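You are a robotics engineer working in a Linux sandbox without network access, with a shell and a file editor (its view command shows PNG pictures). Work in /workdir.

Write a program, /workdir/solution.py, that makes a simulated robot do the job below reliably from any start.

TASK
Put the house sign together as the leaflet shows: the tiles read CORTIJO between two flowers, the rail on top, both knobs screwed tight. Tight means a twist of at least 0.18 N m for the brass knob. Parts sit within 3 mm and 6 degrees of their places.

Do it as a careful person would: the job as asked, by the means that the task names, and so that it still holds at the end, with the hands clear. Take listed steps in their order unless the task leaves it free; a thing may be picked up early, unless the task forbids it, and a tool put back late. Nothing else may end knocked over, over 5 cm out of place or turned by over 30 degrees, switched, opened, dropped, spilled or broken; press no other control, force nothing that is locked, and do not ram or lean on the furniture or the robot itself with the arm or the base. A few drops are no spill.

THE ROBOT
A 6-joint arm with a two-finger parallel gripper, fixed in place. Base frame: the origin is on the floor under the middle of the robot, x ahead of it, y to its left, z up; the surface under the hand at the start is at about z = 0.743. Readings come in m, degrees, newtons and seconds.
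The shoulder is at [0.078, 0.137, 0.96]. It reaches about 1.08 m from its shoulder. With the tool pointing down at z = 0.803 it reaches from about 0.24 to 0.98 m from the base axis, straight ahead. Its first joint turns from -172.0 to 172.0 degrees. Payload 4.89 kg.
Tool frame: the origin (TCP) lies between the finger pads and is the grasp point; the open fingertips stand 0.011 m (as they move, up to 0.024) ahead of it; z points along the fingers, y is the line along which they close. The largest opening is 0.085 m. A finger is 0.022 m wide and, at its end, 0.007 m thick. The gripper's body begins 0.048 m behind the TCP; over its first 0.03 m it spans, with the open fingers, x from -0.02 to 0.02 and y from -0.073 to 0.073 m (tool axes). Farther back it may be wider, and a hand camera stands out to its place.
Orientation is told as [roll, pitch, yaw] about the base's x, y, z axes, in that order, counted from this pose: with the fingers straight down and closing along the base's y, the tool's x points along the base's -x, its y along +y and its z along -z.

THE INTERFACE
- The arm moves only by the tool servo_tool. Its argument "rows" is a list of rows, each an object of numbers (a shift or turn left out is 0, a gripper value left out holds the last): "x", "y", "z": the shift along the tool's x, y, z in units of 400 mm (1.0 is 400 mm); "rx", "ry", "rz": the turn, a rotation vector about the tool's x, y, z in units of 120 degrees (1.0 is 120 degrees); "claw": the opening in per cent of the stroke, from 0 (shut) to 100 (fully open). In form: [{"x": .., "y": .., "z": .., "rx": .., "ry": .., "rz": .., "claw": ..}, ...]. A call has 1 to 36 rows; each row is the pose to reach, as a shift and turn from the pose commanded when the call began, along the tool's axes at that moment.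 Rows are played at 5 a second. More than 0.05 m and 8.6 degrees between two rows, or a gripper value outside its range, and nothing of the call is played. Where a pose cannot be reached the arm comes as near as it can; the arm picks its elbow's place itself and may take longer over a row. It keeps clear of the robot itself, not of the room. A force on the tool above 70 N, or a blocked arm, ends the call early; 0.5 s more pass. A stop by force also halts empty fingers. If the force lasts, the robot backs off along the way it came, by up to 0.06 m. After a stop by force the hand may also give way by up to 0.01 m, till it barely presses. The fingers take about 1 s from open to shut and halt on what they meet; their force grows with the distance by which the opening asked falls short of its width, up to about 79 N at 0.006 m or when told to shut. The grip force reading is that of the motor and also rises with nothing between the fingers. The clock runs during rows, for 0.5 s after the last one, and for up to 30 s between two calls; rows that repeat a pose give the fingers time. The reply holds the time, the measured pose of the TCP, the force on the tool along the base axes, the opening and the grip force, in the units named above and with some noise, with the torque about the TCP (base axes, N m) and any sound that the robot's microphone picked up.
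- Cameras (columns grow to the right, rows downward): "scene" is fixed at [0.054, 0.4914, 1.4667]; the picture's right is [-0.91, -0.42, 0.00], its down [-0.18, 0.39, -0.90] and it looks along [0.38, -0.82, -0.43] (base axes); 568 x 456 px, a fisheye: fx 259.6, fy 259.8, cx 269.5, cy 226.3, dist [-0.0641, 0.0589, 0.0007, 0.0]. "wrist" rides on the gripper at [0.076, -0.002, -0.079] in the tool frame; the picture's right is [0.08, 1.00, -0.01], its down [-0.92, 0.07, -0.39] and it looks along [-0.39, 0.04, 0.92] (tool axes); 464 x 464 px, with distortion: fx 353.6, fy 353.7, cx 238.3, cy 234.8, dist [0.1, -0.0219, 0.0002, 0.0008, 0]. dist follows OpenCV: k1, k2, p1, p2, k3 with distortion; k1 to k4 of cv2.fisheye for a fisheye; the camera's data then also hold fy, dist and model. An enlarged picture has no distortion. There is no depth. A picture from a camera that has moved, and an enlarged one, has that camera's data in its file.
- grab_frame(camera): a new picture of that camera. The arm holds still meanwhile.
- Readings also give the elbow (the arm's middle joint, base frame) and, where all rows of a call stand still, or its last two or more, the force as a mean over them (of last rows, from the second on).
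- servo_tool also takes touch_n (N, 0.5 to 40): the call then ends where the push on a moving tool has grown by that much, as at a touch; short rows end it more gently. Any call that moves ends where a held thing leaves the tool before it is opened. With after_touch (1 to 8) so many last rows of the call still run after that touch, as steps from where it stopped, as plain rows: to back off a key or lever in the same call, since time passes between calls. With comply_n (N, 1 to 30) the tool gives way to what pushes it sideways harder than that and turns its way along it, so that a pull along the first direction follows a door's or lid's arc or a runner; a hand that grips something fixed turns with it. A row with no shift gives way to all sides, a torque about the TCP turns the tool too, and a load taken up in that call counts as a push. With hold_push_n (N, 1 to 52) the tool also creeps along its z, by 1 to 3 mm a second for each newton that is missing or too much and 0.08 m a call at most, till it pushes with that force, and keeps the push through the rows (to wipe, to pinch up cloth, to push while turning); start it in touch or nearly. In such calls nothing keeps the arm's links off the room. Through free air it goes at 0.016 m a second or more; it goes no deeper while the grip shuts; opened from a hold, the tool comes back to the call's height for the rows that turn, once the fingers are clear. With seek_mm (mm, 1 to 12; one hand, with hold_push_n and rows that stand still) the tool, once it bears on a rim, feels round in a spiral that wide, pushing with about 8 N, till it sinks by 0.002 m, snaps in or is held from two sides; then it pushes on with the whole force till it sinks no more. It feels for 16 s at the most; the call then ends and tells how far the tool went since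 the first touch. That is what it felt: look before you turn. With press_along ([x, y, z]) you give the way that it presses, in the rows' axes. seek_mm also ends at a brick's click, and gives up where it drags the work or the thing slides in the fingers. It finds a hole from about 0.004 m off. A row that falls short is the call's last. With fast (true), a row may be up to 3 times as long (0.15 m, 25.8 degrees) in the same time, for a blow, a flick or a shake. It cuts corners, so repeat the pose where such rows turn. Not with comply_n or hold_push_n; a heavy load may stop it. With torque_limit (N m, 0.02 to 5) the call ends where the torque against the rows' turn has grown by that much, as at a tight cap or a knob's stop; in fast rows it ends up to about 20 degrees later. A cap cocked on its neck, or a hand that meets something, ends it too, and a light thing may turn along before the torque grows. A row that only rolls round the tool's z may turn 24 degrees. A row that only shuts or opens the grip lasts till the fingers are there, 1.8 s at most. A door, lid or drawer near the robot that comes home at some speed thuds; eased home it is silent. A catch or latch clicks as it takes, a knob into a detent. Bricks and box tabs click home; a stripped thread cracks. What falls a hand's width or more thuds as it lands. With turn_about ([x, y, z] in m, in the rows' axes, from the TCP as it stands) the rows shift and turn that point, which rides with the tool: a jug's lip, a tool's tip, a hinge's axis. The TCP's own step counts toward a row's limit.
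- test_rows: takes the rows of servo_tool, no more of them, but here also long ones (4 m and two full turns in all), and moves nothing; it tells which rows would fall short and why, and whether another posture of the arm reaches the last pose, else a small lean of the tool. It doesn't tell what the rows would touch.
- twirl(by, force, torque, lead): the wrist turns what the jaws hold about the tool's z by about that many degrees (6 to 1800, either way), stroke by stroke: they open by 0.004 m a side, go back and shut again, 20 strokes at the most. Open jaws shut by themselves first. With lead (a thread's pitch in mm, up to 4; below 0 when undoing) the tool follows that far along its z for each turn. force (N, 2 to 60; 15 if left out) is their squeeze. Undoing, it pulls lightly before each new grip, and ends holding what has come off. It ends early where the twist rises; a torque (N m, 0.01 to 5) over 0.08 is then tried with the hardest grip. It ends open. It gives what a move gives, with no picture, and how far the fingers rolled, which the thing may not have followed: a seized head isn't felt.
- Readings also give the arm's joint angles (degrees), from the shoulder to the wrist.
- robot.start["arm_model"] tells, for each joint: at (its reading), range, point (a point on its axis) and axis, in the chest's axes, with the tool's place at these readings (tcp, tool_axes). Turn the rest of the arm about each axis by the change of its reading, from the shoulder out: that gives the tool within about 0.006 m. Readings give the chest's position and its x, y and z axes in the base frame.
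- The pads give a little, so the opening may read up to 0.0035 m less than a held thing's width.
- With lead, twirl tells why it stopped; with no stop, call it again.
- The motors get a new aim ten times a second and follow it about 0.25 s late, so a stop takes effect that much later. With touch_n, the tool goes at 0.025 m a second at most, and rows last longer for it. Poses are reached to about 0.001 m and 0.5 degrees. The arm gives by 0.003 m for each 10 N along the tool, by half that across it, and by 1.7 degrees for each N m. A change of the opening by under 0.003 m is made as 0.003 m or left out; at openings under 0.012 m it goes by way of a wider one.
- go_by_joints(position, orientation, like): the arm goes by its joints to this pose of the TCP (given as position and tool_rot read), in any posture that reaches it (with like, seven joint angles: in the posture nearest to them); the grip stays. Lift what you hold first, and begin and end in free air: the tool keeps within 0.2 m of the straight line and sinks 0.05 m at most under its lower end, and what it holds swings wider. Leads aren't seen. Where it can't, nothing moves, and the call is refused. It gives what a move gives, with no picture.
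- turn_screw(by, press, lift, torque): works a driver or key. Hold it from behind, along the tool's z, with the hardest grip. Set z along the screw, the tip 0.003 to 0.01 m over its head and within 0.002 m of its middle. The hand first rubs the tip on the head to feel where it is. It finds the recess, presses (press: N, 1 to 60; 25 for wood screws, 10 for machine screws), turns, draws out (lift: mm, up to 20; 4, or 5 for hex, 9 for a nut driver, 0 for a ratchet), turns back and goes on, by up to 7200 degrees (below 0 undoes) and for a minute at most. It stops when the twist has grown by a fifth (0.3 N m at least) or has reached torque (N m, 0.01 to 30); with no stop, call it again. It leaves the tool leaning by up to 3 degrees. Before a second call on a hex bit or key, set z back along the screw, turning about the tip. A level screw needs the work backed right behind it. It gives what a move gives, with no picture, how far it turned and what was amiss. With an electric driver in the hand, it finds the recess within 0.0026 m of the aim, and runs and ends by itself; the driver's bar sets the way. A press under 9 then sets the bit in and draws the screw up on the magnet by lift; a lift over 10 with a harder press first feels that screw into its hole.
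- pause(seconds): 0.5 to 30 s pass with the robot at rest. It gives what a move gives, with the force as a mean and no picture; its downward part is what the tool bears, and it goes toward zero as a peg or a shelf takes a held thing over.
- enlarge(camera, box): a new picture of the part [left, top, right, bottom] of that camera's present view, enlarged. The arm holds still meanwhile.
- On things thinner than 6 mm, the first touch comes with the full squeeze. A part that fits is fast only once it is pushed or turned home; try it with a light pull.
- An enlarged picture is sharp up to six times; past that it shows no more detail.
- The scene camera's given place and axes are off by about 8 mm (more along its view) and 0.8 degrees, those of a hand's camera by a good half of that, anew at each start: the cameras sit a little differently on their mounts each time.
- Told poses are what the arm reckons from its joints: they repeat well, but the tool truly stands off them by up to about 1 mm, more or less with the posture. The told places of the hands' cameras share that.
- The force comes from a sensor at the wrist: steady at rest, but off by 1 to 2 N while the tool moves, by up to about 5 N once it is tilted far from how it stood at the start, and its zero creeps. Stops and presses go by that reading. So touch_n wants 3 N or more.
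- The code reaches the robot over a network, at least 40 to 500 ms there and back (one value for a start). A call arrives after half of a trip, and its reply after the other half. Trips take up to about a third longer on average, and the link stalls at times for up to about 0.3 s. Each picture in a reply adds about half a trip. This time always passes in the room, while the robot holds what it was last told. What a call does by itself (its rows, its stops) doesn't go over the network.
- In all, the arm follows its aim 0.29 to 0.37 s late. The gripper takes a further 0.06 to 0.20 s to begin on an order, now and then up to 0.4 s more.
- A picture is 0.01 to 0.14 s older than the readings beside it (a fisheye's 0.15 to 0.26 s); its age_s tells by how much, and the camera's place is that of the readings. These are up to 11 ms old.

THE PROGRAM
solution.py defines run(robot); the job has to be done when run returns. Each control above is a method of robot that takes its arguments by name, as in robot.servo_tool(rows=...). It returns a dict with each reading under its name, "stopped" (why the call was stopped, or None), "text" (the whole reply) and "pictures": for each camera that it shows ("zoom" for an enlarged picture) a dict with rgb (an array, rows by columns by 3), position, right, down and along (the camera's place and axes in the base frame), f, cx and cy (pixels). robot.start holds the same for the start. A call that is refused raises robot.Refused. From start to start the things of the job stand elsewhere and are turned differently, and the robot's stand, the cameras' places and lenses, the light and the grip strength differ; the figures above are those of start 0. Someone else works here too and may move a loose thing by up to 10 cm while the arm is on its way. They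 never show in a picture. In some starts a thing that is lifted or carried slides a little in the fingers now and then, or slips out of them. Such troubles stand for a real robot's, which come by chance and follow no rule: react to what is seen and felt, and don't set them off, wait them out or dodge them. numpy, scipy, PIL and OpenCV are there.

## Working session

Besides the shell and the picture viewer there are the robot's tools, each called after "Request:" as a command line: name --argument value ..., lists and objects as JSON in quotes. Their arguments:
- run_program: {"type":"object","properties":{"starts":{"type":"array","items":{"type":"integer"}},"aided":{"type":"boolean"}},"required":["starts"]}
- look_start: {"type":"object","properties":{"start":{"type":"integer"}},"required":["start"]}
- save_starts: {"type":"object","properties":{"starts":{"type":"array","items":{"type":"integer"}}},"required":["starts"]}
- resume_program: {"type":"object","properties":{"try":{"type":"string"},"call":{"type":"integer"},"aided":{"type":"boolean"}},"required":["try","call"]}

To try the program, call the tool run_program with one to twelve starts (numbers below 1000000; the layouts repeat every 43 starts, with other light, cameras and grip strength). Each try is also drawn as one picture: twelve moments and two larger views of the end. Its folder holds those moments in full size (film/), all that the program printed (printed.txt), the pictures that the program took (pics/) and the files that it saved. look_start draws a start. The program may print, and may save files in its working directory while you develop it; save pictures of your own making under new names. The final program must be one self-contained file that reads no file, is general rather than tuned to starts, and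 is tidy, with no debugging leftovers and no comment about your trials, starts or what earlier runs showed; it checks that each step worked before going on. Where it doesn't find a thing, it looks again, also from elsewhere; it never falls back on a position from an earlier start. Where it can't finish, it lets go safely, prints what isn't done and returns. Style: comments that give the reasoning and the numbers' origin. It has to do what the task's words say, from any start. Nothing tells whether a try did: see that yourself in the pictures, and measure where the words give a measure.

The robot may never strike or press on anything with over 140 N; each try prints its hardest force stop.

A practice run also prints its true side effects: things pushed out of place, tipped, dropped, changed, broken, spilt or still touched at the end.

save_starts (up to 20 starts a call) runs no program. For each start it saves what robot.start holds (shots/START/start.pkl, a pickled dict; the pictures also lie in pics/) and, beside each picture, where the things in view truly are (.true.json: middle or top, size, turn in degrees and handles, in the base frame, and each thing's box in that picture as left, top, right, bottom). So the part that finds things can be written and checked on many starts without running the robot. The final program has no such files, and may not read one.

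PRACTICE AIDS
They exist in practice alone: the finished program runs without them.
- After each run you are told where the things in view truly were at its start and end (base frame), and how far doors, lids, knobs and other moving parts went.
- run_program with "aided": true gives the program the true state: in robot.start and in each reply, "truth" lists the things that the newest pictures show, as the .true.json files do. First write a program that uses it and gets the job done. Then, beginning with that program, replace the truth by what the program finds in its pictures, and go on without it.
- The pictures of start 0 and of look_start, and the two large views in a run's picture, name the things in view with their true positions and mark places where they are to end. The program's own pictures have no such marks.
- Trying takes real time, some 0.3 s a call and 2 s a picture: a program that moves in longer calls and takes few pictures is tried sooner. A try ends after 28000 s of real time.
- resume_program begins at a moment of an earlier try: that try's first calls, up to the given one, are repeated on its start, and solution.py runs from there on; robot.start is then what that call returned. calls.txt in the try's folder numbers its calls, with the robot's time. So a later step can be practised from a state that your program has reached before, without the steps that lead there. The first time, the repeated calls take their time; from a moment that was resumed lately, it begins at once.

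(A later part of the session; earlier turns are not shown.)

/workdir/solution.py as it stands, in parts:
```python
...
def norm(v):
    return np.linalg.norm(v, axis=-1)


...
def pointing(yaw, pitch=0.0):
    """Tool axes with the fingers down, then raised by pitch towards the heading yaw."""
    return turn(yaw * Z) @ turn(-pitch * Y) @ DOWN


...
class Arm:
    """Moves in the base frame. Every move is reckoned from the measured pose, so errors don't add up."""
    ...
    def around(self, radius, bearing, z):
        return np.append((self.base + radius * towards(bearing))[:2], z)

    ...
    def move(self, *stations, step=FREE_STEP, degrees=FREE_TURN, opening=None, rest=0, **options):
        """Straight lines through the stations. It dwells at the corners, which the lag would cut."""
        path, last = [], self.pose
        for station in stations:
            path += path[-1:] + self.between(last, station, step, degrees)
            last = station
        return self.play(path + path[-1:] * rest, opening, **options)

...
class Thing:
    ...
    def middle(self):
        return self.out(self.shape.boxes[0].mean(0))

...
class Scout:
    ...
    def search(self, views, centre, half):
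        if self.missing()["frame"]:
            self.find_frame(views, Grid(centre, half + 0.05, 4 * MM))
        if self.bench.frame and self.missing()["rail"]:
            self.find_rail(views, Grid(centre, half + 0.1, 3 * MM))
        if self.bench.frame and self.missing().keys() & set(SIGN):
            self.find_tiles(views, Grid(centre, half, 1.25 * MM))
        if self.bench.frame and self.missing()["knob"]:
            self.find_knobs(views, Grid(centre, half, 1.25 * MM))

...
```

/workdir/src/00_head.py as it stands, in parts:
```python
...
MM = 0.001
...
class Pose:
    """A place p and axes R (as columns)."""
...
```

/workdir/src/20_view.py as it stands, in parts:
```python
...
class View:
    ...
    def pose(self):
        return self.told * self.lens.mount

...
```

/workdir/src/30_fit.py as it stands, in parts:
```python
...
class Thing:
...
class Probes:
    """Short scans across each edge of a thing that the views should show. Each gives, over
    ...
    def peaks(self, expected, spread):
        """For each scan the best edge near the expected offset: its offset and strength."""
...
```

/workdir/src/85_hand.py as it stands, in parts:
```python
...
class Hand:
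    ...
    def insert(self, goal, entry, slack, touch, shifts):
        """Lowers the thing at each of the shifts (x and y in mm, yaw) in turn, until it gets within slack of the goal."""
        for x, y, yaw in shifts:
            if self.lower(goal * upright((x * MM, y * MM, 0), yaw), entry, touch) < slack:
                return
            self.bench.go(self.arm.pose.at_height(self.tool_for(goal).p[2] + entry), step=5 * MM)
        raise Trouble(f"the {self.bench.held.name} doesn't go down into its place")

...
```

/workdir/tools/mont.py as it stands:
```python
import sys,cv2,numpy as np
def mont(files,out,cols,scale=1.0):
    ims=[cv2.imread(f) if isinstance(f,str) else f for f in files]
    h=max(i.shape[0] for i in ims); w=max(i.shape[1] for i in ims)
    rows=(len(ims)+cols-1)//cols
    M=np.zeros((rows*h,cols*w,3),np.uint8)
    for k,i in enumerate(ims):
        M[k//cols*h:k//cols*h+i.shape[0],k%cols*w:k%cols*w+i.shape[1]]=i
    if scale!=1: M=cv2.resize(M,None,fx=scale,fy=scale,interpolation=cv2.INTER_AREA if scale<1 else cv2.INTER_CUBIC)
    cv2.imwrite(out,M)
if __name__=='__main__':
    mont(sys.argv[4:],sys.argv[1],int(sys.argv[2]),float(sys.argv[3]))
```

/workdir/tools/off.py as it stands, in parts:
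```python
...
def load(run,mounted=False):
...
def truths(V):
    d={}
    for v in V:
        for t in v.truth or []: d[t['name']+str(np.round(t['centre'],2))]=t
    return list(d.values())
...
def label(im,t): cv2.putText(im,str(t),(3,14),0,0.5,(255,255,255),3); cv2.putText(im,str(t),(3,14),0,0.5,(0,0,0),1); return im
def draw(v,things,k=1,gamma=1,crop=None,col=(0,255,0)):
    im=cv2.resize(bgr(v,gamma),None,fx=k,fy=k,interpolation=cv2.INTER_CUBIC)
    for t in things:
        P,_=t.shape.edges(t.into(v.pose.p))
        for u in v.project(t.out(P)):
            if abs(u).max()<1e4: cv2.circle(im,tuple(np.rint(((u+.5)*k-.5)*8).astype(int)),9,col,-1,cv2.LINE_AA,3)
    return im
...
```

```bash
cd /workdir && cat > tools/log.sh <<'E'
#!/bin/bash
grep -v "changed by as much.*{" /workdir/runs/$1/printed.txt | sed -e 's/stopped in row [0-9]*: the force on the tool changed.*/touch/' -e 's/; the commanded pose.*//' | cut -c1-${2:-150}
E
chmod +x tools/log.sh; tools/log.sh 016_start2 | grep -v "^  enter.*tile" | head -130; echo ------; tools/log.sh 016_start6 | grep -v "^  enter.*tile" | head -62; echo -----; tools/log.sh 016_start10 | grep -v "^  enter.*tile"| head -24
```

```text
== finding the parts call 1 pic 0 t 0.0 real 1
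  bearing 21.6
  measure frame [-0.3 -0.1  0. ] [ 0.    0.   -0.09] m 0.95
  frame ('frame [0.8387 0.3197 0.7436] yaw -98.5 up 1.00 m 0.95 | true iron sign frame [-0.3 -0.3] yaw -98.0 tilt 0 z 0.743', 1.0523) table 0.7436
  measure rail [-0. -0.  0.] [0.   0.   0.02] m 0.95
  enter 30 rail [0.7296 0.4421 0.7515] yaw 91.4 up 1.00 m 0.95 | true top rail [-0.4 -0.9] yaw -89.0 tilt 0 z 0.743
  enter 37 knob [ 0.7807 -0.0243  0.7436] yaw 0.0 up 1.00 m 0.87 | true brass knob [-0.3 -0.3] yaw -90.0 tilt 0 z 0.743
  enter 39 knob [ 0.8982 -0.022   0.7567] yaw -145.6 up 0.00 m 0.86 | true brass knob [3.7 2.8] yaw -139.0 tilt 90 z 0.743
== bringing the frame within reach call 79 pic 39 t 160.6 real 96
  picked frame x0 g9 d8 t0 l0 look [ 0.  -0.1  0. ] [0. 0. 0.] m 0.93 w -0.4
  lower [-0.4 -0.1  0.1] touch
  measure frame [-0.5  0.2  0. ] [ 0.    0.   -0.12] m 0.92
== tile 1 (flower) call 96 pic 42 t 193.5 real 114
  picked flower x0 g7 d9 t0 l0 look [ 0.  -0.3  0. ] [0.  0.  0.2] m 0.92 w 0.4
  hold [ 1.  -0.   0.2] [-0.  -1.9 -0. ] 0.87 1.00 [-0.  -0.1 -0. ]
  over [-0.  -0.6  0. ] 0.93
  lower [-0.5  0.3 -0.4] touch
  accept flower [-0.9 -0.6  0.1] [0.  0.1 0. ] 0.97
== tile 2 (C) call 112 pic 45 t 230.4 real 136
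  picked C x0 g7 d9 t0 l0 look [-0.  0.  0.] [0.   0.   0.11] m 0.96 w 0.4
  hold [ 1.2 -0.   0.5] [-0.  -1.4  0. ] 0.92 0.98 [-0.   0.1 -0. ]
  over [ 0.  -0.1  0. ] 0.90
  lower [-0.6 -0.2 -0.4] touch
  accept C [-0.5 -0.1 -0.6] [ 0.  0. -0.] 0.96
== tile 3 (O) call 128 pic 48 t 267.3 real 157
  picked O x0 g7 d9 t0 l0 look [ 0.2 -0.   0. ] [0.   0.   0.44] m 0.96 w 0.4
  hold [-0.3 -0.   7. ] [-0.  1.  0.] 0.94 0.99 [ 0.  -0.1 -0. ]
  over [ 0.  -0.2  0. ] 0.94
  lower [ 0.7  0.1 -0.2] touch
  accept O [-0.  -0.2 -0.4] [0.  0.1 0. ] 0.95
== tile 4 (R) call 144 pic 51 t 304.0 real 177
  picked R x0 g7 d9 t0 l0 look [ 0.1 -0.1  0. ] [ 0.    0.   -0.07] m 0.95 w 0.4
  hold [-0.8  0.   0.1] [-0.   1.5 -0. ] 0.94 0.97 [-0.  -0.3 -0. ]
  over [-0.  -0.5  0. ] 0.95
  lower [ 0.3 -0.5 -0.3] touch
  accept R [-0.1 -0.5 -0.8] [ 0.   0.1 -0. ] 0.94
== tile 5 (T) call 160 pic 54 t 340.6 real 197
  picked T x0 g7 d9 t0 l0 look [-0.5  0.   0. ] [ 0.   0.  -0.1] m 0.89 w 0.4
  hold [ 0.7 -0.   0.2] [-0.  -1.6 -0. ] 0.84 0.99 [ 0. -0. -0.]
  over [-0.  -0.5  0. ] 0.95
  lower [-0.8  0.5 -0.3] touch
  accept T [-0.1 -0.5 -0. ] [-0.  -0.4 -0. ] 0.93
== tile 6 (I) call 176 pic 57 t 373.8 real 215
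  picked I x0 g7 d9 t0 l0 look [ 0.  -0.5  0. ] [ 0.   0.  -0.4] m 0.93 w 0.4
  hold [ 0.9  0.  -1. ] [ 0. -1. -0.] 0.85 0.99 [ 0.  -0.5 -0. ]
  over [ 0.  -0.8  0. ] 0.96
  lower [-0.3 -0.1 -0.4] touch
  accept I [ 0.2 -0.8 -0.1] [-0.   0.1  0. ] 0.95
== tile 7 (J) call 192 pic 60 t 410.4 real 237
  picked J x0 g7 d9 t0 l0 look [-0.2 -0.2  0. ] [ 0.    0.   -0.01] m 0.94 w 0.4
  hold [ 1.1  0.  -0.1] [-0. -2. -0.] 0.95 0.99 [-0.  -0.2  0. ]
  over [-0.  -0.4  0. ] 0.94
  lower [ 0.   0.1 -0.3] touch
  accept J [-0.  -0.4 -0.1] [ 0. -0. -0.] 0.94
== tile 8 (O) call 208 pic 63 t 446.6 real 259
  picked O x0 g7 d9 t0 l0 look [-0.5 -0.   0. ] [0.   0.   0.93] m 0.91 w 0.4
  hold [-0.3  0.   0.7] [-0.   0.8 -0. ] 0.93 0.99 [0. 0. 0.]
  over [-0.  -0.4  0. ] 0.90
  lower [-0.3  0.4 -0.6] touch
  accept O [-0.6 -0.4 -0.2] [0.  0.1 0. ] 0.96
== tile 9 (flower) call 224 pic 66 t 479.9 real 279
  picked flower x0 g7 d9 t0 l0 look [-0.2 -0.   0. ] [0.   0.   0.21] m 0.88 w 0.4
  hold [ 1.1 -0.  -6.6] [-0.  -0.9  0. ] 0.83 0.99 [0.  0.2 0. ]
  over [ 0.  -0.4  0. ] 0.90
  lower [0.  0.3 0.3] touch
  accept flower [-0.6 -0.4 -0.2] [-0. -0.  0.] 0.96
== the rail call 240 pic 69 t 514.5 real 299
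  measure frame [-0.2  0.1  0. ] [0.   0.   0.02] m 0.80
  measure rail [ 0.1 -0.4  0. ] [0.   0.   0.04] m 0.96
  picked rail x0 g8 d6 t0 l0 look [-0.   0.2  0. ] [0. 0. 0.] m 0.89 w 0.1
  hold [-0.  -0.  -0.3] [0.  0.2 0. ] 0.97 0.98 [-0.   0.1  0. ]
  over [ 0.  -0.8  0. ] 0.97
  lower [-0.7 -0.6 -0.3] touch
  accept rail [-0.8  0.   0.8] [ 0. -0. -0.] 0.87
== starting the left knob call 266 pic 77 t 562.6 real 325
  measure frame [0.2 1.1 0. ] [0.   0.   0.17] m 0.92
  picked knob x0 g9 d8 t0 l0 look [-0.3 -0.4  0. ] [0. 0. 0.] m 0.95 w -0.1
  hold [ 0.5 -0.  -0.4] [ 0.  -0.5 -0. ] 0.92 0.95 [-0.   0.5 -0. ]
  over [ 0.3 -0.4  0. ] 0.93
  lower [ 0.3 -0.2 -1.6] touch
  turned 607.0 [0.8174, 0.4755, 0.8572] [0.0, -0.1, -141.6] F [0.1, -2.2, 2.4] T [-0.07, 0.06, 0.01] w 0.0256 84.0 
   [-0.3 -0.2 -2.7] None
  pulled 610.9 [0.8174, 0.4755, 0.8572] [-0.1, -0.1, -141.7] F [0.5, -0.5, 0.0] T [-0.01, 0.05, -0.01] w 0.0256 83.6 {'stopped in row 11': "the force 
   [-0.3 -0.2 -2.7] touch
== tightening the left knob call 287 pic 81 t 613.9 real 365
  measure frame [ 0.2 -0.4  0. ] [0.   0.   0.03] m 0.96
  stroke 165.4 0.026 7.9 [ 0.   3.2 -0.3] [-0.06 -0.05  0.04] None
  stroke 165.4 0.026 21.8 [0.5 3.9 0.3] [0.08 0.09 0.03] None
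  stroke 166.0 0.026 8.8 [-3.8  1.7  0. ] [-0.09  0.05  0.03] None
   ! 314 681.3 [0.8182, 0.4757, 0.8533] stopped in row 2: the held thing left the tool
  stroke -149.4 0.026 38.1 [0.4 1.5 0.2] [-0.14  0.05  0.03] stopped in row 2: the held thing left the tool
   ! 319 687.7 [0.8181, 0.4757, 0.8534] stopped in row 1: the held thing left the tool
  stroke -153.1 0.026 5.4 [ 0.8  0.  -0.5] [-0.06  0.06  0.02] stopped in row 1: the held thing left the tool
  stroke 165.0 0.026 21.5 [ 0.8  0.2 -0.5] [-0.04  0.06 -0.01] None
  stroke 165.0 0.0256 7.9 [0.3 4.4 0.8] [-0.14  0.06  0.04] None
   ! 334 720.3 [0.8189, 0.4744, 0.8525] stopped in row 6: the torque grew by the amount asked
  stroke -107.6 0.026 19.2 [ 2.1 -1.  -0.3] [-0.07 -0.01 -0.05] stopped in row 6: the torque grew by the amount asked
  twists [0.03 0.05 0.23 0.27 0.28 0.3  0.35 0.41] -0.02
  gap [-0.5 -0.2 -0.3] 0.89
Knob tightened to 0.35 N m.
== starting the right knob call 355 pic 85 t 754.3 real 473
  measure frame [-0.6 -0.4  0. ] [0.   0.   0.05] m 0.93
  picked knob x0 g9 d6 t30 l0 look [ 0.  -0.4  0.1] [-0.31  0.    0.  ] m 0.91 w -0.1
  hold [ 0.3 -0.  -0.2] [ 0.  -0.2  0. ] 0.92 0.95 [-0.  -0.2  0. ]
  lower [ 0.5  0.3 -0.6] touch
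  picked knob x0 g9 d8 t0 l0 look [ 1.  -0.1  0. ] [0. 0. 0.] m 0.94 w -0.1
  hold [ 0.3  0.  -0.4] [ 0.  -0.2 -0. ] 0.92 0.95 [0.  0.1 0. ]
  over [0.3 0.2 0. ] 0.91
  lower [ 0.4 -0.1 -0.9] touch
  turned 823.6 [0.8388, 0.1383, 0.8574] [0.0, 0.1, -164.6] F [-1.0, 3.3, 4.5] T [-0.14, 0.1, 0.03] w 0.026 84.0 
   [-0.3  0.3 -1.9] None
  pulled 827.2 [0.8388, 0.1383, 0.8574] [0.0, 0.1, -164.6] F [0.0, 1.2, 0.0] T [-0.12, 0.01, -0.01] w 0.026 83.4 {'stopped in row 10': "the force on t
   [-0.3  0.3 -1.9] touch
== tightening the right knob call 390 pic 91 t 830.2 real 530
  measure frame [0.7 0.2 0. ] [ 0.    0.   -0.02] m 0.94
  stroke 164.8 0.026 7.0 [0.  3.8 0. ] [-0.16  0.04  0.03] None
  stroke 165.1 0.026 21.1 [-0.2  2.8 -0.2] [0.05 0.07 0.02] None
  stroke 165.8 0.026 8.9 [ 0.1  3.4 -0.3] [-0.02  0.05  0.03] None
   ! 417 897.4 [0.8389, 0.138, 0.8533] stopped in row 2: the held thing left the tool
  stroke -145.3 0.026 20.2 [ 0.3  1.  -0.2] [-0.01  0.01 -0.02] stopped in row 2: the held thing left the tool
  stroke 165.7 0.026 22.6 [-0.1  0.1  0.2] [ 0.02 -0.03  0.02] None
  stroke 165.4 0.0256 9.3 [-0.9  1.2 -0.4] [-0.1  -0.05  0.02] None
   ! 432 930.4 [0.8385, 0.1379, 0.8525] stopped in row 6: the torque grew by the amount asked
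  stroke -107.5 0.026 20.4 [ 1.  -0.9 -0.5] [-0.1   0.01 -0.02] stopped in row 6: the torque grew by the amount asked
  twists [0.03 0.02 0.18 0.19 0.25 0.1  0.22 0.3  0.25 0.46 0.36] 0.01
  gap [-0.6  0.1 -0.1] 0.84
Knob tightened to 0.36 N m.
== the last check of the tiles call 456 pic 95 t 966.1 real 643
  measure frame [-0.6 -0.3  0. ] [ 0.    0.   -0.01] m 0.86
The sign is put together.
------
== finding the parts call 1 pic 0 t 0.0 real 1
  bearing 58.8
  measure frame [-0.4 -0.5  0. ] [ 0.    0.   -0.06] m 0.94
  frame ('frame [0.4756 0.6813 0.735 ] yaw 127.7 up 1.00 m 0.94 | true iron sign frame [ 0.6 -0.7] yaw 128.0 tilt 0 z 0.735', 1.0434) table 0.7350
  measure rail [0.2 0.3 0. ] [ 0.    0.   -0.06] m 0.97
  enter 30 rail [0.3219 0.6697 0.7429] yaw 148.2 up 1.00 m 0.97 | true top rail [-0.1 -0.3] yaw -32.0 tilt 0 z 0.735
  enter 41 knob [0.7493 0.4017 0.735 ] yaw 0.0 up 1.00 m 0.71 | true brass knob [0.3 0.7] yaw -37.0 tilt 0 z 0.735
  enter 43 knob [0.7765 0.3464 0.735 ] yaw 0.0 up 1.00 m 0.75 | true brass knob [0.5 0.4] yaw -22.0 tilt 0 z 0.735
== bringing the frame within reach call 101 pic 50 t 222.7 real 128
== tile 1 (flower) call 101 pic 50 t 222.7 real 128
  picked flower x0 g7 d9 t0 l0 look [ 0.  -0.4  0. ] [ 0.    0.   -0.81] m 0.94 w 0.1
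  hold [ 0.9 -0.   0.8] [-0.  -0.9 -0. ] 0.84 0.93 [-0.  -0.3 -0. ]
  over [ 0.  -0.1  0. ] 0.84
  lower [-0.8  0.7  8.5] touch
  lower [ 0.5 -0.2 -0.8] touch
  accept flower [-0.5 -0.1  0.2] [-0.   0.2  0. ] 0.85
== tile 2 (C) call 121 pic 53 t 264.4 real 153
  picked C x0 g7 d9 t0 l0 look [-0.2 -0.4  0. ] [ 0.    0.   -0.39] m 0.91 w 0.1
  hold [ 2.6 -0.   1.1] [ 0.  -1.7  0. ] 0.84 0.96 [-0.  -0.6  0. ]
  over [ 0.  -0.9  0. ] 0.87
  lower [ 0.   0.1 -0.3] touch
  accept C [ 0.1 -0.9  1. ] [ 0.   0.2 -0. ] 0.82
== tile 3 (O) call 137 pic 56 t 299.0 real 171
  picked O x0 g7 d9 t0 l0 look [-0.4 -0.3  0. ] [0.   0.   0.28] m 0.95 w 0.1
  hold [3.5 0.  1.6] [ 0. -2.  0.] 0.87 0.97 [ 0.  -0.6  0. ]
  over [ 0.  -0.4  0. ] 0.96
  lower [-0.  -0.4 -0.3] touch
  accept O [-0.4 -0.4 -0.3] [-0.   0.3 -0. ] 0.92
== tile 4 (R) call 154 pic 59 t 341.8 real 194
  picked R x0 g7 d9 t0 l0 look [0.5 0.9 0. ] [0.   0.   0.55] m 0.90 w 0.1
  hold [-2.3  0.   0.8] [ 0.   1.6 -0. ] 0.83 0.92 [-0.  0.  0.]
  over [0.  0.3 0. ] 0.92
  lower [ 0.3 -0.1  3.4] touch
  accept R [-0.2  0.3 -0.7] [ 0.  -0.2  0. ] 0.91
== tile 5 (T) call 171 pic 62 t 381.4 real 215
  picked T x0 g7 d9 t0 l0 look [-0.5 -1.   0. ] [0.   0.   0.21] m 0.89 w 0.1
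  hold [4.2 0.  4.8] [-0.  -3.7 -0. ] 0.86 0.96 [-0.  -0.3  0. ]
  over [ 0.  -0.4  0. ] 0.90
  lower [-0.5 -0.2 -1. ] touch
  accept T [-0.6 -0.4 -0. ] [ 0.   0.3 -0. ] 0.92
== tile 6 (I) call 187 pic 65 t 419.6 real 238
  picked I x0 g7 d9 t0 l0 look [-0.1 -0.4  0. ] [ 0.    0.   -0.99] m 0.95 w 0.1
  hold [ 4.5 -0.   2.3] [-0.  -6.4  0. ] 0.91 0.89 [ 0.  -0.5  0. ]
  over [-0.  -0.5  0. ] 0.91
  lower [ 0.3  0.1 -0.5] touch
  accept I [-0.3 -0.5  0.8] [ 0. -0.  0.] 0.86
== tile 7 (J) call 204 pic 68 t 462.4 real 262
  picked J x0 g7 d9 t0 l0 look [ 0.  -0.6  0. ] [ 0.    0.   -0.78] m 0.95 w 0.1
  hold [3.3 0.  2. ] [ 0.  -1.1  0. ] 0.92 0.99 [ 0.  -0.2 -0. ]
  over [ 0. -0.  0.] 0.91
  lower [ 0.2  0.  -0.1] touch
  accept J [-0.5 -0.   0.5] [-0. -0.  0.] 0.92
== tile 8 (O) call 222 pic 71 t 510.9 real 288
  picked O x0 g7 d9 t0 l0 look [-0.1 -0.5  0. ] [ 0.    0.   -0.77] m 0.93 w 0.1
  hold [ 3.  -0.   6.1] [-0.  -0.1  0. ] 0.71 0.96 [-0.  -0.2  0. ]
  over [ 0.  -0.2  0. ] 0.89
  lower [-0.4  0.3 18.8] touch
  lower [-0.2 -0.5 18.7] touch
  lower [ 0.3 -0.6 19. ] touch
  lower [ 0.5 -0.2 18.8] touch
  lower [ 0.3 -0.3 18.8] touch
  lower [-0.3 -1.3 19.9] touch
-----
== finding the parts call 1 pic 0 t 0.0 real 1
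  bearing 19.6
  measure frame [-0.2 -0.6  0. ] [ 0.    0.   -0.23] m 0.93
  frame ('frame [0.7207 0.2263 0.7309] yaw 19.8 up 1.00 m 0.93 | true iron sign frame [-1.3  0.3] yaw 20.0 tilt 0 z 0.731', 0.9422) table 0.7309
  measure rail [-1.  -1.3  0. ] [ 0.   0.  -0.3] m 0.91
  enter 25 rail [0.9391 0.4941 0.7379] yaw 86.0 up 1.00 m 0.91 | true top rail [-0.9  0.1] yaw -94.0 tilt 0 z 0.731
  enter 33 knob [ 0.7878 -0.0615  0.7309] yaw 0.0 up 1.00 m 0.91 | true brass knob [-0.2  0.5] yaw -115.0 tilt 0 z 0.731
  enter 35 knob [0.8925 0.0273 0.7309] yaw 0.0 up 1.00 m 0.82 | true brass knob [-0.5  0.3] yaw -102.0 tilt 0 z 0.731
== bringing the frame within reach call 72 pic 35 t 149.4 real 88
== tile 1 (flower) call 72 pic 35 t 149.4 real 88
  picked flower x0 g7 d9 t0 l0 look [0.7 0.7 0. ] [ 0.    0.   -0.85] m 0.90 w 0.0
  hold [-2.   0.   2.1] [0.  0.1 0. ] 0.87 0.97 [ 0. -0.  0.]
  over [ 0.  -0.5  0. ] 0.84
  lower [-0.6 -0.2  7.8] touch
  lower [-1.  -0.3  7.7] touch
  lower [ 0.2 -0.7 -0.4] touch
Trouble with tile 1 (flower): the tile in the pocket reads wrong.
  picked flower x4 g7 d9 t0 l0 look [ 0.4 -0.4  0. ] [0.   0.   0.02] m 0.89 w 0.0
  hold [-3.   0.   2.3] [-0.   0.4  0. ] 0.83 0.98 [0.  0.1 0. ]
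  over [ 0.  -0.3  0. ] 0.81
  lower [ 0.4 -0.2 11.2] touch
  lower [ 0.4 -0.1 11.3] touch
  lower [ 0.1 -0.1 11.2] touch
  lower [ 0.8 -0.2 11.2] touch
```

View /workdir/runs/016_start2/film.png

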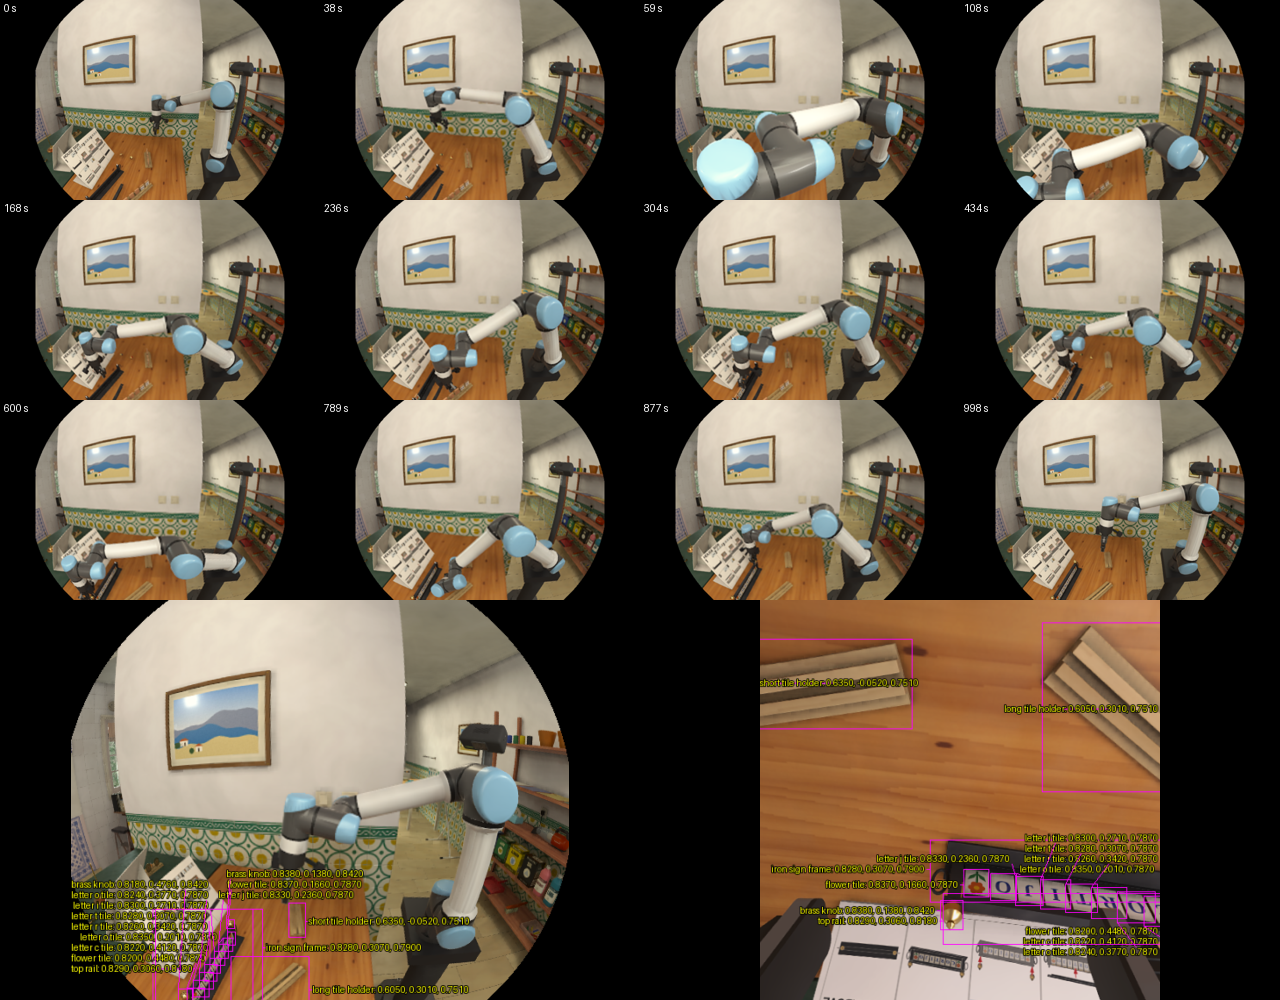

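```bash
cd /workdir && cat > tools/see.py <<'E'
"""see.py run idx... : montage of pictures with the best fit that used each; 'ls' lists the pictures"""
import sys; sys.path.insert(0,'/workdir/tools')
from off import *
def thing(f,k='p'): return Thing(globals()[f['shape'][0]],Pose(*f[k]),f['scale'],f['name'])
def pic(L,V,i,size=360,g=0.8):
    F=[f for f in L.D['fits'] if i in f['views'] and f['shape'] and len(f['views'])<=3]
    f=max(F,key=lambda f:f['match']) if F else None
    im=draw(V[i],[thing(f)] if f else [],gamma=g)
    return label(cv2.resize(im,(size,size),interpolation=cv2.INTER_AREA),'%d %s %s'%(i,V[i].tag,'%.2f'%f['match'] if f else ''))
if __name__=='__main__':
    ims=[]
    for w in sys.argv[1:]:
        if 'start' in w: a,L,V=load('runs/'+w,True)
        elif w=='ls':
            import itertools
            print(' '.join('%s:%d-%d'%(k,g[0].index,g[-1].index) for k,g in ((k,list(g)) for k,g in itertools.groupby(V,key=lambda v:v.tag)))[:1800])
        else: ims.append(pic(L,V,int(w)))
    if ims: mont(ims,'/tmp/a.png',min(5,len(ims)))
E
python tools/see.py 016_start1 ls 016_start10 ls 016_start6 ls | cut -c1-700; tools/log.sh 016_start6 | sed -n '72,90p'; tools/log.sh 016_start1 | head -8
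```

```text
spot_frame:0-4 survey:5-18 measure:19-20 find_frame:21-22 measure:23-24 read:25-29 examine_knob:30-39 take_stock:40-44 read:45-46 examine_knob:47-56 take_stock:57-61 examine_knob:62-71 take_stock:72-76 read:77-78 examine_knob:79-86 take_stock:87-91 read:92-93 examine_knob:94-103 survey:104-117 read:118-119 examine_knob:120-129 take_stock:130-134 read:135-136 examine_knob:137-146 take_stock:147-151 examine_knob:152-161 take_stock:162-166 read:167-168 examine_knob:169-178 take_stock:179-183 read:184-185 examine_knob:186-195 survey:196-209 measure:210-211 read:212-216 examine_knob:217-226 take_stock:227-231 examine_knob:232-241 take_stock:242-246 examine_knob:247-256 take_stock:257-261 read:262
spot_frame:0-4 survey:5-18 measure:19-20 find_frame:21-22 measure:23-24 read:25-30 examine_knob:31-34 pick:35-35 carry:36-36 see_tile:37-37 take_stock:38-42 read:43-46 take_stock:47-51 read:52-53 pick:54-54 carry:55-55 see_tile:56-56 take_stock:57-61 read:62-69 examine_knob:70-77 take_stock:78-82 read:83-87 examine_knob:88-97 survey:98-111 measure:112-113 read:114-115 examine_knob:116-117 pick:118-118 carry:119-119 see_tile:120-120 take_stock:121-125 read:126-127 pick:128-128 carry:129-129 see_tile:130-130 take_stock:131-135 read:136-137 pick:138-138 carry:139-139 see_tile:140-140 run:141-141
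spot_frame:0-9 survey:10-23 measure:24-25 find_frame:26-27 measure:28-29 read:30-38 examine_knob:39-42 take_stock:43-47 read:48-49 pick:50-50 carry:51-51 see_tile:52-52 pick:53-53 carry:54-54 see_tile:55-55 pick:56-56 carry:57-57 see_tile:58-58 pick:59-59 carry:60-60 see_tile:61-61 pick:62-62 carry:63-63 see_tile:64-64 pick:65-65 carry:66-66 see_tile:67-67 pick:68-68 carry:69-69 see_tile:70-70 pick:71-71 carry:72-73 pick:74-74 take_stock:75-79 measure:80-83 read:84-89 examine_knob:90-93 survey:94-107 measure:108-109 read:110-115 take_stock:116-120 read:121-125 take_stock:126-130 read:131-135 take_stock:136-145 survey:146-159 read:160-164 take_stock:165-169 read:170-174 take_stock:175-179 rea
  lower [-0.1  0.2 19. ] touch
  lower [ 1.1 -1.1 18.8] touch
  lower [0.1 0.3 9.3] touch
  lower [ 1.3  0.8 18.9] touch
Trouble with tile 8 (O): the O doesn't go down into its place.
  hold [ 2.7  0.  -7. ] [-0.  -2.9 -0. ] 0.76 0.96 [-0.  -0.1 -0. ]
  lower [ 0.2  0.1 12.3] touch
Trouble with tile 8 (O): the fingers shut to 0.0 mm at the O.
  measure rail [-3.2  0.1  0. ] [0. 0. 0.] m 0.59
  measure rail [-2.7  0.   0. ] [ 0.    0.   -0.05] m 0.49
  enter 92 knob [0.7496 0.4019 0.735 ] yaw 0.0 up 1.00 m 0.83 | true brass knob [0.6 0.9] yaw -37.0 tilt 0 z 0.735
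  enter 94 knob [0.7766 0.3463 0.735 ] yaw 0.0 up 1.00 m 0.84 | true brass knob [0.6 0.3] yaw -22.0 tilt 0 z 0.735
  measure rail [-0.2  0.2  0. ] [ 0.    0.   -0.03] m 0.97
  enter 110 rail [0.3223 0.6697 0.7429] yaw 148.2 up 1.00 m 0.97 | true top rail [ 0.3 -0.3] yaw -32.0 tilt 0 z 0.735
  enter 111 flower [0.2737 0.5924 0.7408] yaw -47.9 up 1.00 m 0.85 | true flower tile [-0.3  0.4] yaw -48.0 tilt 0 z 0.741
   ! 435 978.9 [-0.0273, 0.3862, 0.9629] None {'out of reach, approached as far as the arm can': "row 10 (row 10: the arm would meet the robot's body;
Trouble with tile 8 (O): a move ended early: out of reach.
   ! 437 981.1 [-0.0271, 0.3864, 0.9629] None {'out of reach, approached as far as the arm can': "row 1 (row 1: the arm would meet the robot's body; s
   ! 538 1231.2 [0.0036, 0.3138, 0.9732] None {'out of reach, approached as far as the arm can': "row 26 (row 26: the arm would meet the robot's body;
== finding the parts call 1 pic 0 t 0.0 real 1
  bearing 23.0
  measure frame [-0.5 -0.9  0. ] [ 0.    0.   -0.14] m 0.94
  frame ('frame [0.6685 0.2613 0.7338] yaw 3.3 up 1.00 m 0.94 | true iron sign frame [-0.5  0.3] yaw 3.0 tilt 0 z 0.733', 1.0617) table 0.7338
  measure rail [-0.7 -0.3  0. ] [ 0.    0.   -0.18] m 0.85
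  enter 25 rail [0.8395 0.5436 0.7417] yaw 94.9 up 1.00 m 0.85 | true top rail [0.5 0.6] yaw -85.0 tilt 0 z 0.733
  enter 27 O [0.5723 0.0541 0.7396] yaw 91.1 up 1.00 m 0.84 | true letter o tile [0.3 1.1] yaw 91.0 tilt 0 z 0.739
  enter 28 flower [0.7371 0.5825 0.7406] yaw -73.1 up 1.00 m 0.81 | true flower tile [0.1 0.5] yaw -73.0 tilt 0 z 0.74
```

```bash
cd /workdir && python tools/see.py 016_start1 25 26 28 29 45 30 31 32 33 46 016_start10 36 37 19 20 56 016_start6 63 72 73 39 41
```

```text
(no output)
```

View /tmp/a.png

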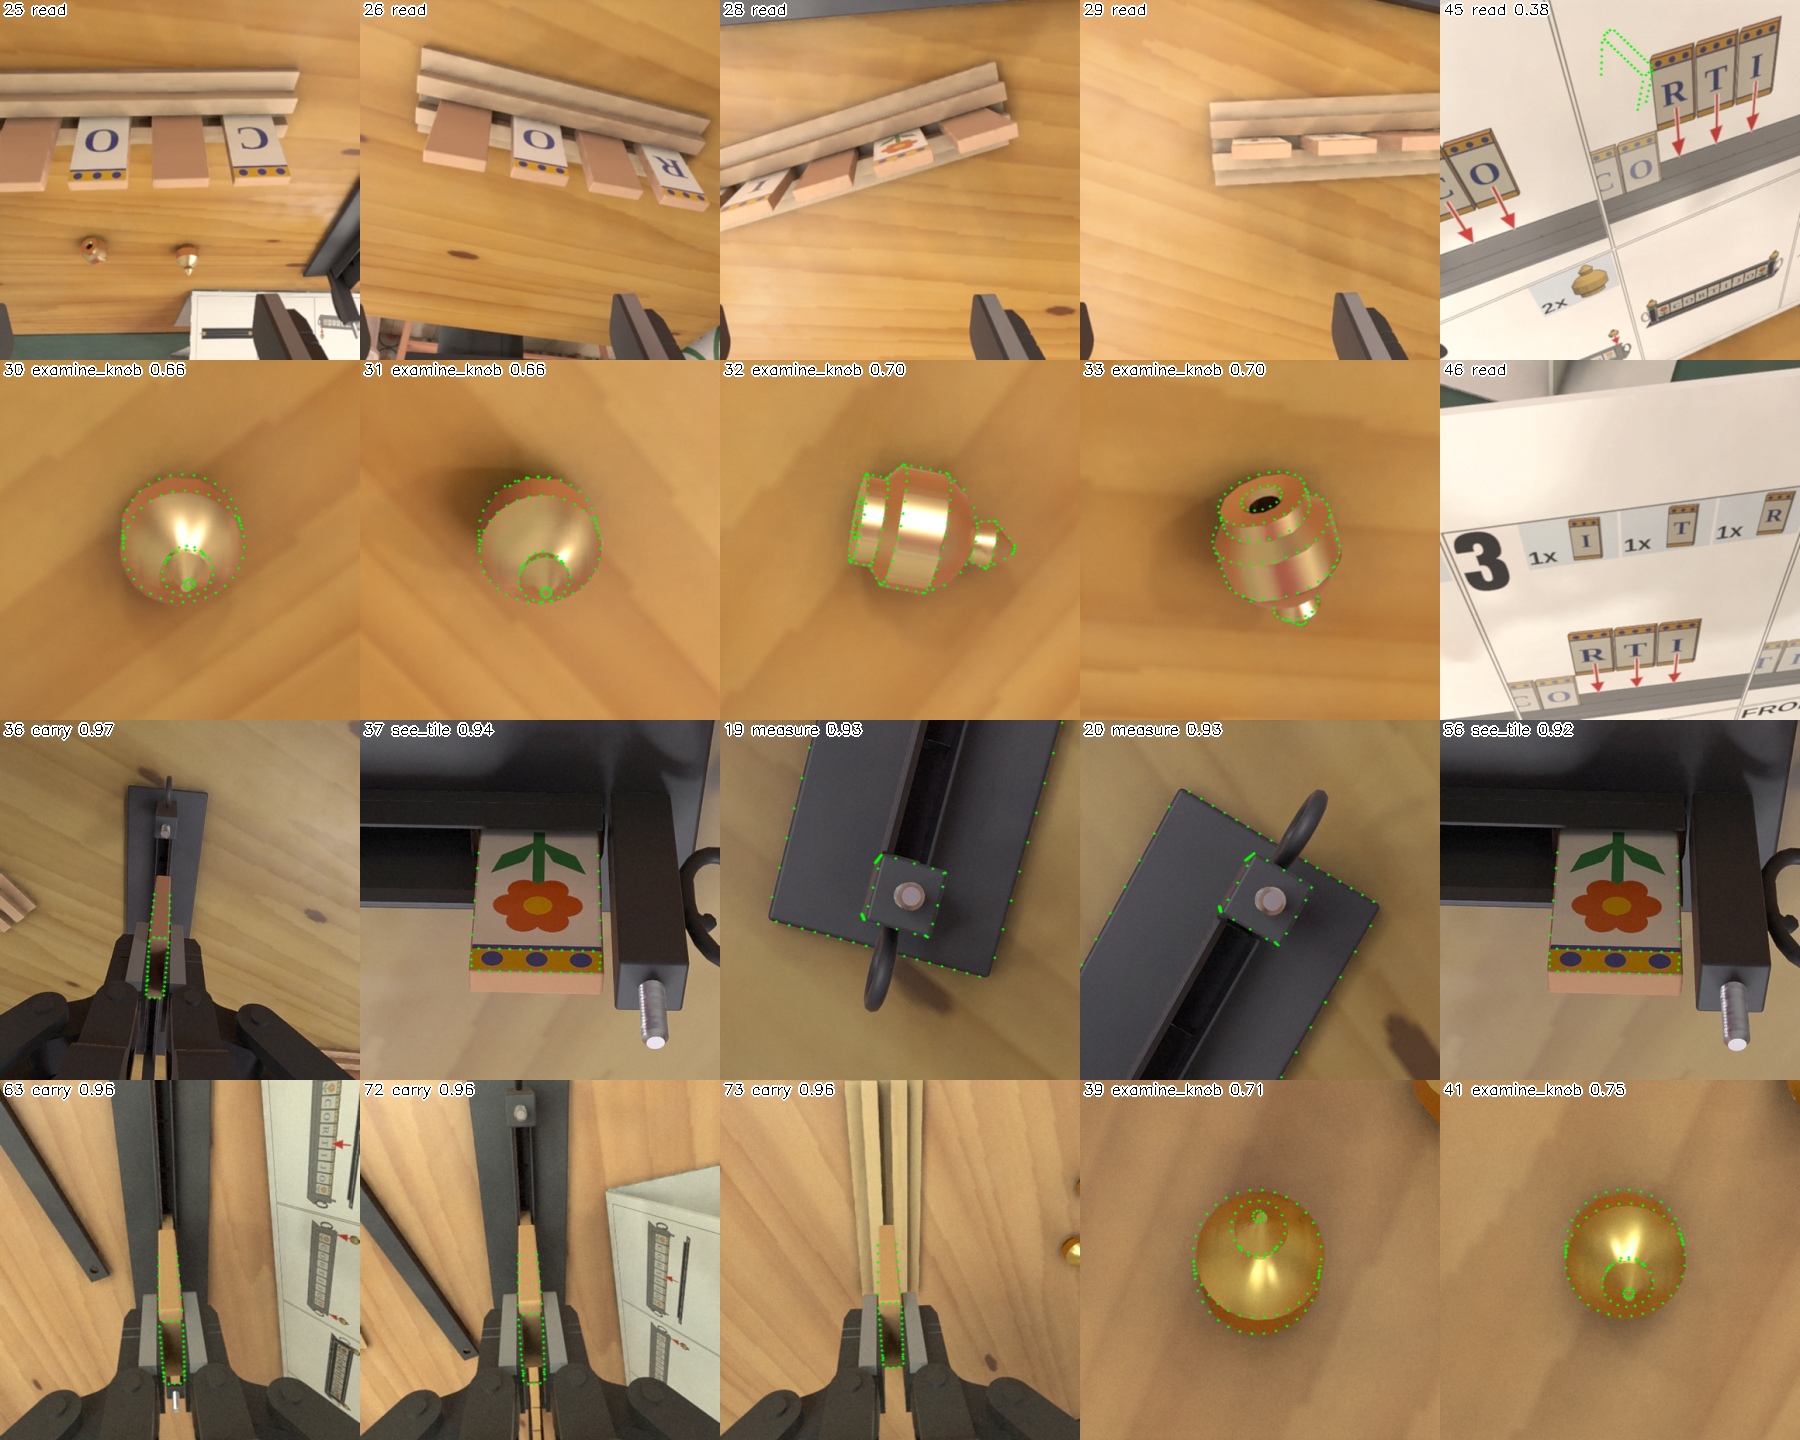

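```bash
cd /workdir && cat > /tmp/b.py <<'E'
import sys; sys.path.insert(0,'/workdir/tools')
from see import *
import itertools
for run in ('016_start1','016_start6','016_start10','016_start2'):
    a,L,V=load('runs/'+run,True); F=L.D['fits']; TT=truths(V[:30])
    def near(t):
        c=[u['name'].replace('letter ','')[:6] for u in TT if norm(np.array(u['centre'][:2])-t.middle[:2])<0.008 and 'holder' not in u['name']]; return c[0].split()[0] if c else '-'
    G=[(k,list(g)) for k,g in itertools.groupby(F,key=lambda f:(f['by'],tuple(f['views']) if f['by']=='examine_knob' else 0))]
    g=[g for k,g in G if k[0]=='find_tiles'][0]
    print(run,' '.join('%s:%.2f/%d'%(near(thing(f)),f['match'],len(f['views'])) for f in g))
    K=[max(g,key=lambda f:f['match']) for k,g in G if k[0]=='examine_knob']
    print('  knobs true',sorted(round(f['match'],2).item() for f in K if near(thing(f))=='brass'),'false',sorted(round(float(f['match']),2) for f in K if near(thing(f))!='brass')[-14:])
E
python /tmp/b.py
cat > dev/probe.py <<'E'
def run(robot):
    a=Arm(robot)
    for b in (60,75,90,100,110):
        a.move(Pose(a.around(0.6,b,1.0),pointing(b)))
        for z in (0.9,1.0,1.09):
            P=[Pose(a.around(r,b,z),pointing(b)) for r in np.arange(0.6,0.15,-0.02)]
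            rows=[dict(zip('xyz',map(float,(p.p-a.pose.p)@a.pose.R/0.4))) for p in P]
            r=robot.test_rows(rows=rows); print(b,z,r['text'][:130])
E
cat src/00* src/10* dev/probe.py > solution.py
```

```text
016_start1 o:0.90/6 flower:0.86/6 flower:0.88/7 t:0.88/7 r:0.86/6 i:0.88/6 c:0.88/6 o:0.87/6 j:0.88/4 -:0.71/6 -:0.69/6 -:0.70/6 -:0.73/6 -:0.68/6 -:0.73/6 -:0.68/6 -:0.76/6 -:0.69/6 -:0.67/6 -:0.63/5
  knobs true [0.6, 0.63, 0.63, 0.65, 0.65, 0.66, 0.67, 0.67, 0.68, 0.7, 0.7, 0.75] false [0.43, 0.44, 0.44, 0.47, 0.47, 0.47, 0.47, 0.47, 0.48, 0.49, 0.49, 0.49, 0.49, 0.5]
016_start6 flower:0.90/6 o:0.89/6 r:0.88/5 c:0.87/7 t:0.89/6 j:0.88/6 flower:0.90/4 i:0.87/4 o:0.86/4 -:0.66/4 -:0.74/3 -:0.77/2 -:0.65/2 flower:0.70/6 -:0.68/3 -:0.64/3 o:0.73/6 -:0.74/3 -:0.70/1 -:0.64/1
  knobs true [0.71, 0.75, 0.83, 0.84] false []
016_start10 o:0.91/7 j:0.91/6 c:0.90/6 i:0.91/6 o:0.86/6 flower:0.91/6 t:0.92/6 r:0.90/7 flower:0.91/7 -:0.75/6 -:0.75/6 -:0.73/6 -:0.73/6 -:0.74/7 -:0.71/6 -:0.87/3 -:0.74/6 -:0.74/6 -:0.76/7 -:0.68/6
  knobs true [0.82, 0.85, 0.91, 0.93] false [0.34, 0.36, 0.45, 0.48, 0.5, 0.51, 0.52, 0.56]
016_start2 r:0.90/8 flower:0.88/6 o:0.85/5 c:0.91/6 flower:0.87/6 o:0.93/4 i:0.90/6 t:0.83/5 j:0.88/7 -:0.74/6 -:0.75/6 -:0.74/6 -:0.72/6 -:0.74/6 -:0.73/6 -:0.71/7 -:0.75/6 -:0.72/4 -:0.68/5 -:0.71/4
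  knobs true [0.86, 0.87] false []
```

Request:
run_program --starts '[6]' --aided true

```text
start 6: the program ran to its end; ended at 12 s after 20 calls; force stops 0; side effects: none; picture: runs/017_start6/film.png
truly, at the start (base frame, m): iron sign frame middle [0.475, 0.682, 0.782], turned 128.0 degrees; flower tile middle [0.584, 0.296, 0.772], turned 122.0 degrees; letter c tile middle [0.205, 0.67, 0.772], turned 135.0 degrees; letter o tile middle [0.305, 0.559, 0.772], turned -48.0 degrees; letter r tile middle [0.336, 0.525, 0.772], turned 135.0 degrees; letter t tile middle [0.215, 0.625, 0.772], turned -48.0 degrees; letter i tile middle [0.626, 0.258, 0.772], turned 116.0 degrees; letter j tile middle [0.549, 0.371, 0.772], turned 117.0 degrees; letter o tile middle [0.588, 0.337, 0.772], turned 117.0 degrees; flower tile middle [0.274, 0.593, 0.772], turned -48.0 degrees; top rail middle [0.322, 0.67, 0.742], turned -32.0 degrees; brass knob middle [0.749, 0.401, 0.752], turned -37.0 degrees; long tile holder middle [0.274, 0.593, 0.743], turned -48.0 degrees
truly, at the end (base frame, m): iron sign frame middle [0.475, 0.682, 0.782], turned 128.0 degrees; flower tile middle [0.584, 0.296, 0.772], turned 122.0 degrees; letter c tile middle [0.205, 0.67, 0.772], turned 135.0 degrees; letter o tile middle [0.305, 0.559, 0.772], turned -48.0 degrees; letter r tile middle [0.336, 0.525, 0.772], turned 135.0 degrees; letter t tile middle [0.215, 0.625, 0.772], turned -48.0 degrees; letter i tile middle [0.626, 0.258, 0.772], turned 116.0 degrees; letter j tile middle [0.549, 0.371, 0.772], turned 117.0 degrees; letter o tile middle [0.588, 0.337, 0.772], turned 117.0 degrees; flower tile middle [0.274, 0.593, 0.772], turned -48.0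 degrees; top rail middle [0.322, 0.67, 0.742], turned -32.0 degrees; brass knob middle [0.749, 0.401, 0.752], turned -37.0 degrees
60 0.9 would fall short: row 22, 23 (row 22: the arm would meet the robot's body; short by 0.013 m and 0.0 degrees; no clear posture reac
60 1.0 would fall short: row 14, 15, 16, 17, 18, 19, 20, 21, 22, 23 (row 14: the arm would meet the robot's body; short by 0.016 m and 0.
60 1.09 would fall short: row 13, 14, 15, 16, 17, 18, 19, 20, 21, 22, 23 (row 13: the arm would meet the robot's body; short by 0.018 m an
75 0.9 would fall short: row 15, 16, 17, 18, 19, 20, 21, 22, 23 (row 15: the arm would meet the robot's body; short by 0.006 m and 0.0 de
75 1.0 would fall short: row 13, 14, 15, 16, 17, 18, 19, 20, 21, 22, 23 (row 13: the arm would meet the robot's body; short by 0.018 m an
75 1.09 would fall short: row 12, 13, 14, 15, 16, 17, 18, 19, 20, 21, 22, 23 (row 12: the arm would meet the robot's body; short by 0.018 
90 0.9 would fall short: row 15, 16, 17, 18, 19, 20, 21, 22, 23 (row 15: the arm would meet the robot's body; short by 0.008 m and 0.0 de
90 1.0 would fall short: row 13, 14, 15, 16, 17, 18, 19, 20, 21, 22, 23 (row 13: the arm would meet the robot's body; short by 0.016 m an
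90 1.09 would fall short: row 12, 13, 14, 15, 16, 17, 18, 19, 20, 21, 22, 23 (row 12: the arm would meet the robot's body; short by 0.019 
100 0.9 would fall short: row 14, 15, 16, 17, 18, 19, 20, 21, 22, 23 (row 14: the arm would meet the robot's body; short by 0.004 m and 0.
100 1.0 would fall short: row 12, 13, 14, 15, 16, 17, 18, 19, 20, 21, 22, 23 (row 12: the arm would meet the robot's body; short by 0.02 m
100 1.09 would fall short: row 11, 12, 13, 14, 15, 16, 17, 18, 19, 20, 21, 22, 23 (row 11: the arm would meet the robot's body; short by 0.
110 0.9 would fall short: row 14, 15, 16, 17, 18, 19, 20, 21, 22, 23 (row 14: the arm would meet the robot's body; short by 0.023 m and 0.
110 1.0 would fall short: row 11, 12, 13, 14, 15, 16, 17, 18, 19, 20, 21, 22, 23 (row 11: the arm would meet the robot's body; short by 0.
110 1.09 would fall short: row 9, 10, 11, 12, 13, 14, 15, 16, 17, 18, 19, 20, 21, 22, 23 (row 9: the arm would meet the robot's body; short
```

```bash
cd /workdir && cat > /tmp/b.py <<'E'
import sys; sys.path.insert(0,'/workdir/tools')
from see import *
import itertools
def m2(t,views,c,tol):
    P=Probes(t,views,1.5*MM); T=np.hypot(tol*MM,0.7*P.pixel); o,h=P.peaks(np.zeros(P.count),T)
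    return np.mean(np.minimum(h/c,1)*np.exp(-.5*(o/T)**2))
R={True:[],False:[]}
for run in ('016_start1','016_start6','016_start10','016_start2'):
    a,L,V=load('runs/'+run,True); F=L.D['fits']; TT=[u for u in truths(V[:30]) if 'knob' in u['name']]
    G=[(k,list(g)) for k,g in itertools.groupby(F,key=lambda f:(f['by'],tuple(f['views']) if f['by']=='examine_knob' else 0))]
    for f in [max(g,key=lambda f:f['match']) for k,g in G if k[0]=='examine_knob']:
        t=thing(f); d=min(norm(np.array(u['centre'][:2])-t.middle[:2]) for u in TT); vs=[V[i] for i in f['views']]
        if d>0.008 and f['match']>0.485: print(run,f['views'],'%.2f'%f['match'],'d %.3f'%d)
        R[bool(d<0.008)].append([m2(t,vs,c,tol) for c,tol in ((.4,.4),(.3,.4),(.22,.4),(.15,.4),(.3,.25),(.22,.25),(.15,.25))])
print('true min',np.min(R[True],0),'mean',np.mean(R[True],0)); print('false max',np.max(R[False],0),'mean',np.mean(R[False],0))
E
python /tmp/b.py; tools/log.sh 016_start6 | grep "enter.*tile" | head -9 | cut -c1-60;  python tools/see.py 016_start6 30 31 32 33 34 35 36 37 38 49
```

```text
016_start1 [38, 39] 0.49 d 0.413
016_start1 [85, 86] 0.50 d 0.400
016_start1 [100, 101] 0.49 d 0.399
016_start1 [190, 191] 0.49 d 0.400
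016_start1 [268, 269] 0.49 d 0.399
016_start10 [70, 71] 0.52 d 0.149
016_start10 [76, 77] 0.56 d 0.346
016_start10 [88, 89] 0.51 d 0.149
016_start10 [92, 93] 0.50 d 0.348
true min [0.6  0.65 0.69 0.71 0.52 0.55 0.58] mean [0.74 0.77 0.79 0.8  0.65 0.67 0.69]
false max [0.48 0.55 0.62 0.7  0.47 0.53 0.6 ] mean [0.36 0.41 0.47 0.55 0.34 0.4  0.46]
  enter 33 O [0.5875 0.3366 0.7407] yaw 116.6 up 1.00 m 0.88
  enter 35 R [0.3359 0.5244 0.741 ] yaw 134.9 up 1.00 m 0.86
  enter 37 C [0.2046 0.6696 0.741 ] yaw 134.9 up 1.00 m 0.86
  enter 37 T [0.2148 0.6253 0.7408] yaw -48.0 up 1.00 m 0.88
  enter 38 J [0.5485 0.3711 0.7405] yaw 116.8 up 1.00 m 0.85
  enter 38 flower [0.2742 0.5923 0.7408] yaw -48.1 up 1.00 m
  enter 38 I [0.6257 0.2584 0.7406] yaw 116.3 up 1.00 m 0.86
  enter 38 O [0.3048 0.5583 0.7409] yaw -48.0 up 1.00 m 0.88
  enter 50 flower [0.5836 0.2962 0.7402] yaw 121.6 up 1.00 m
```

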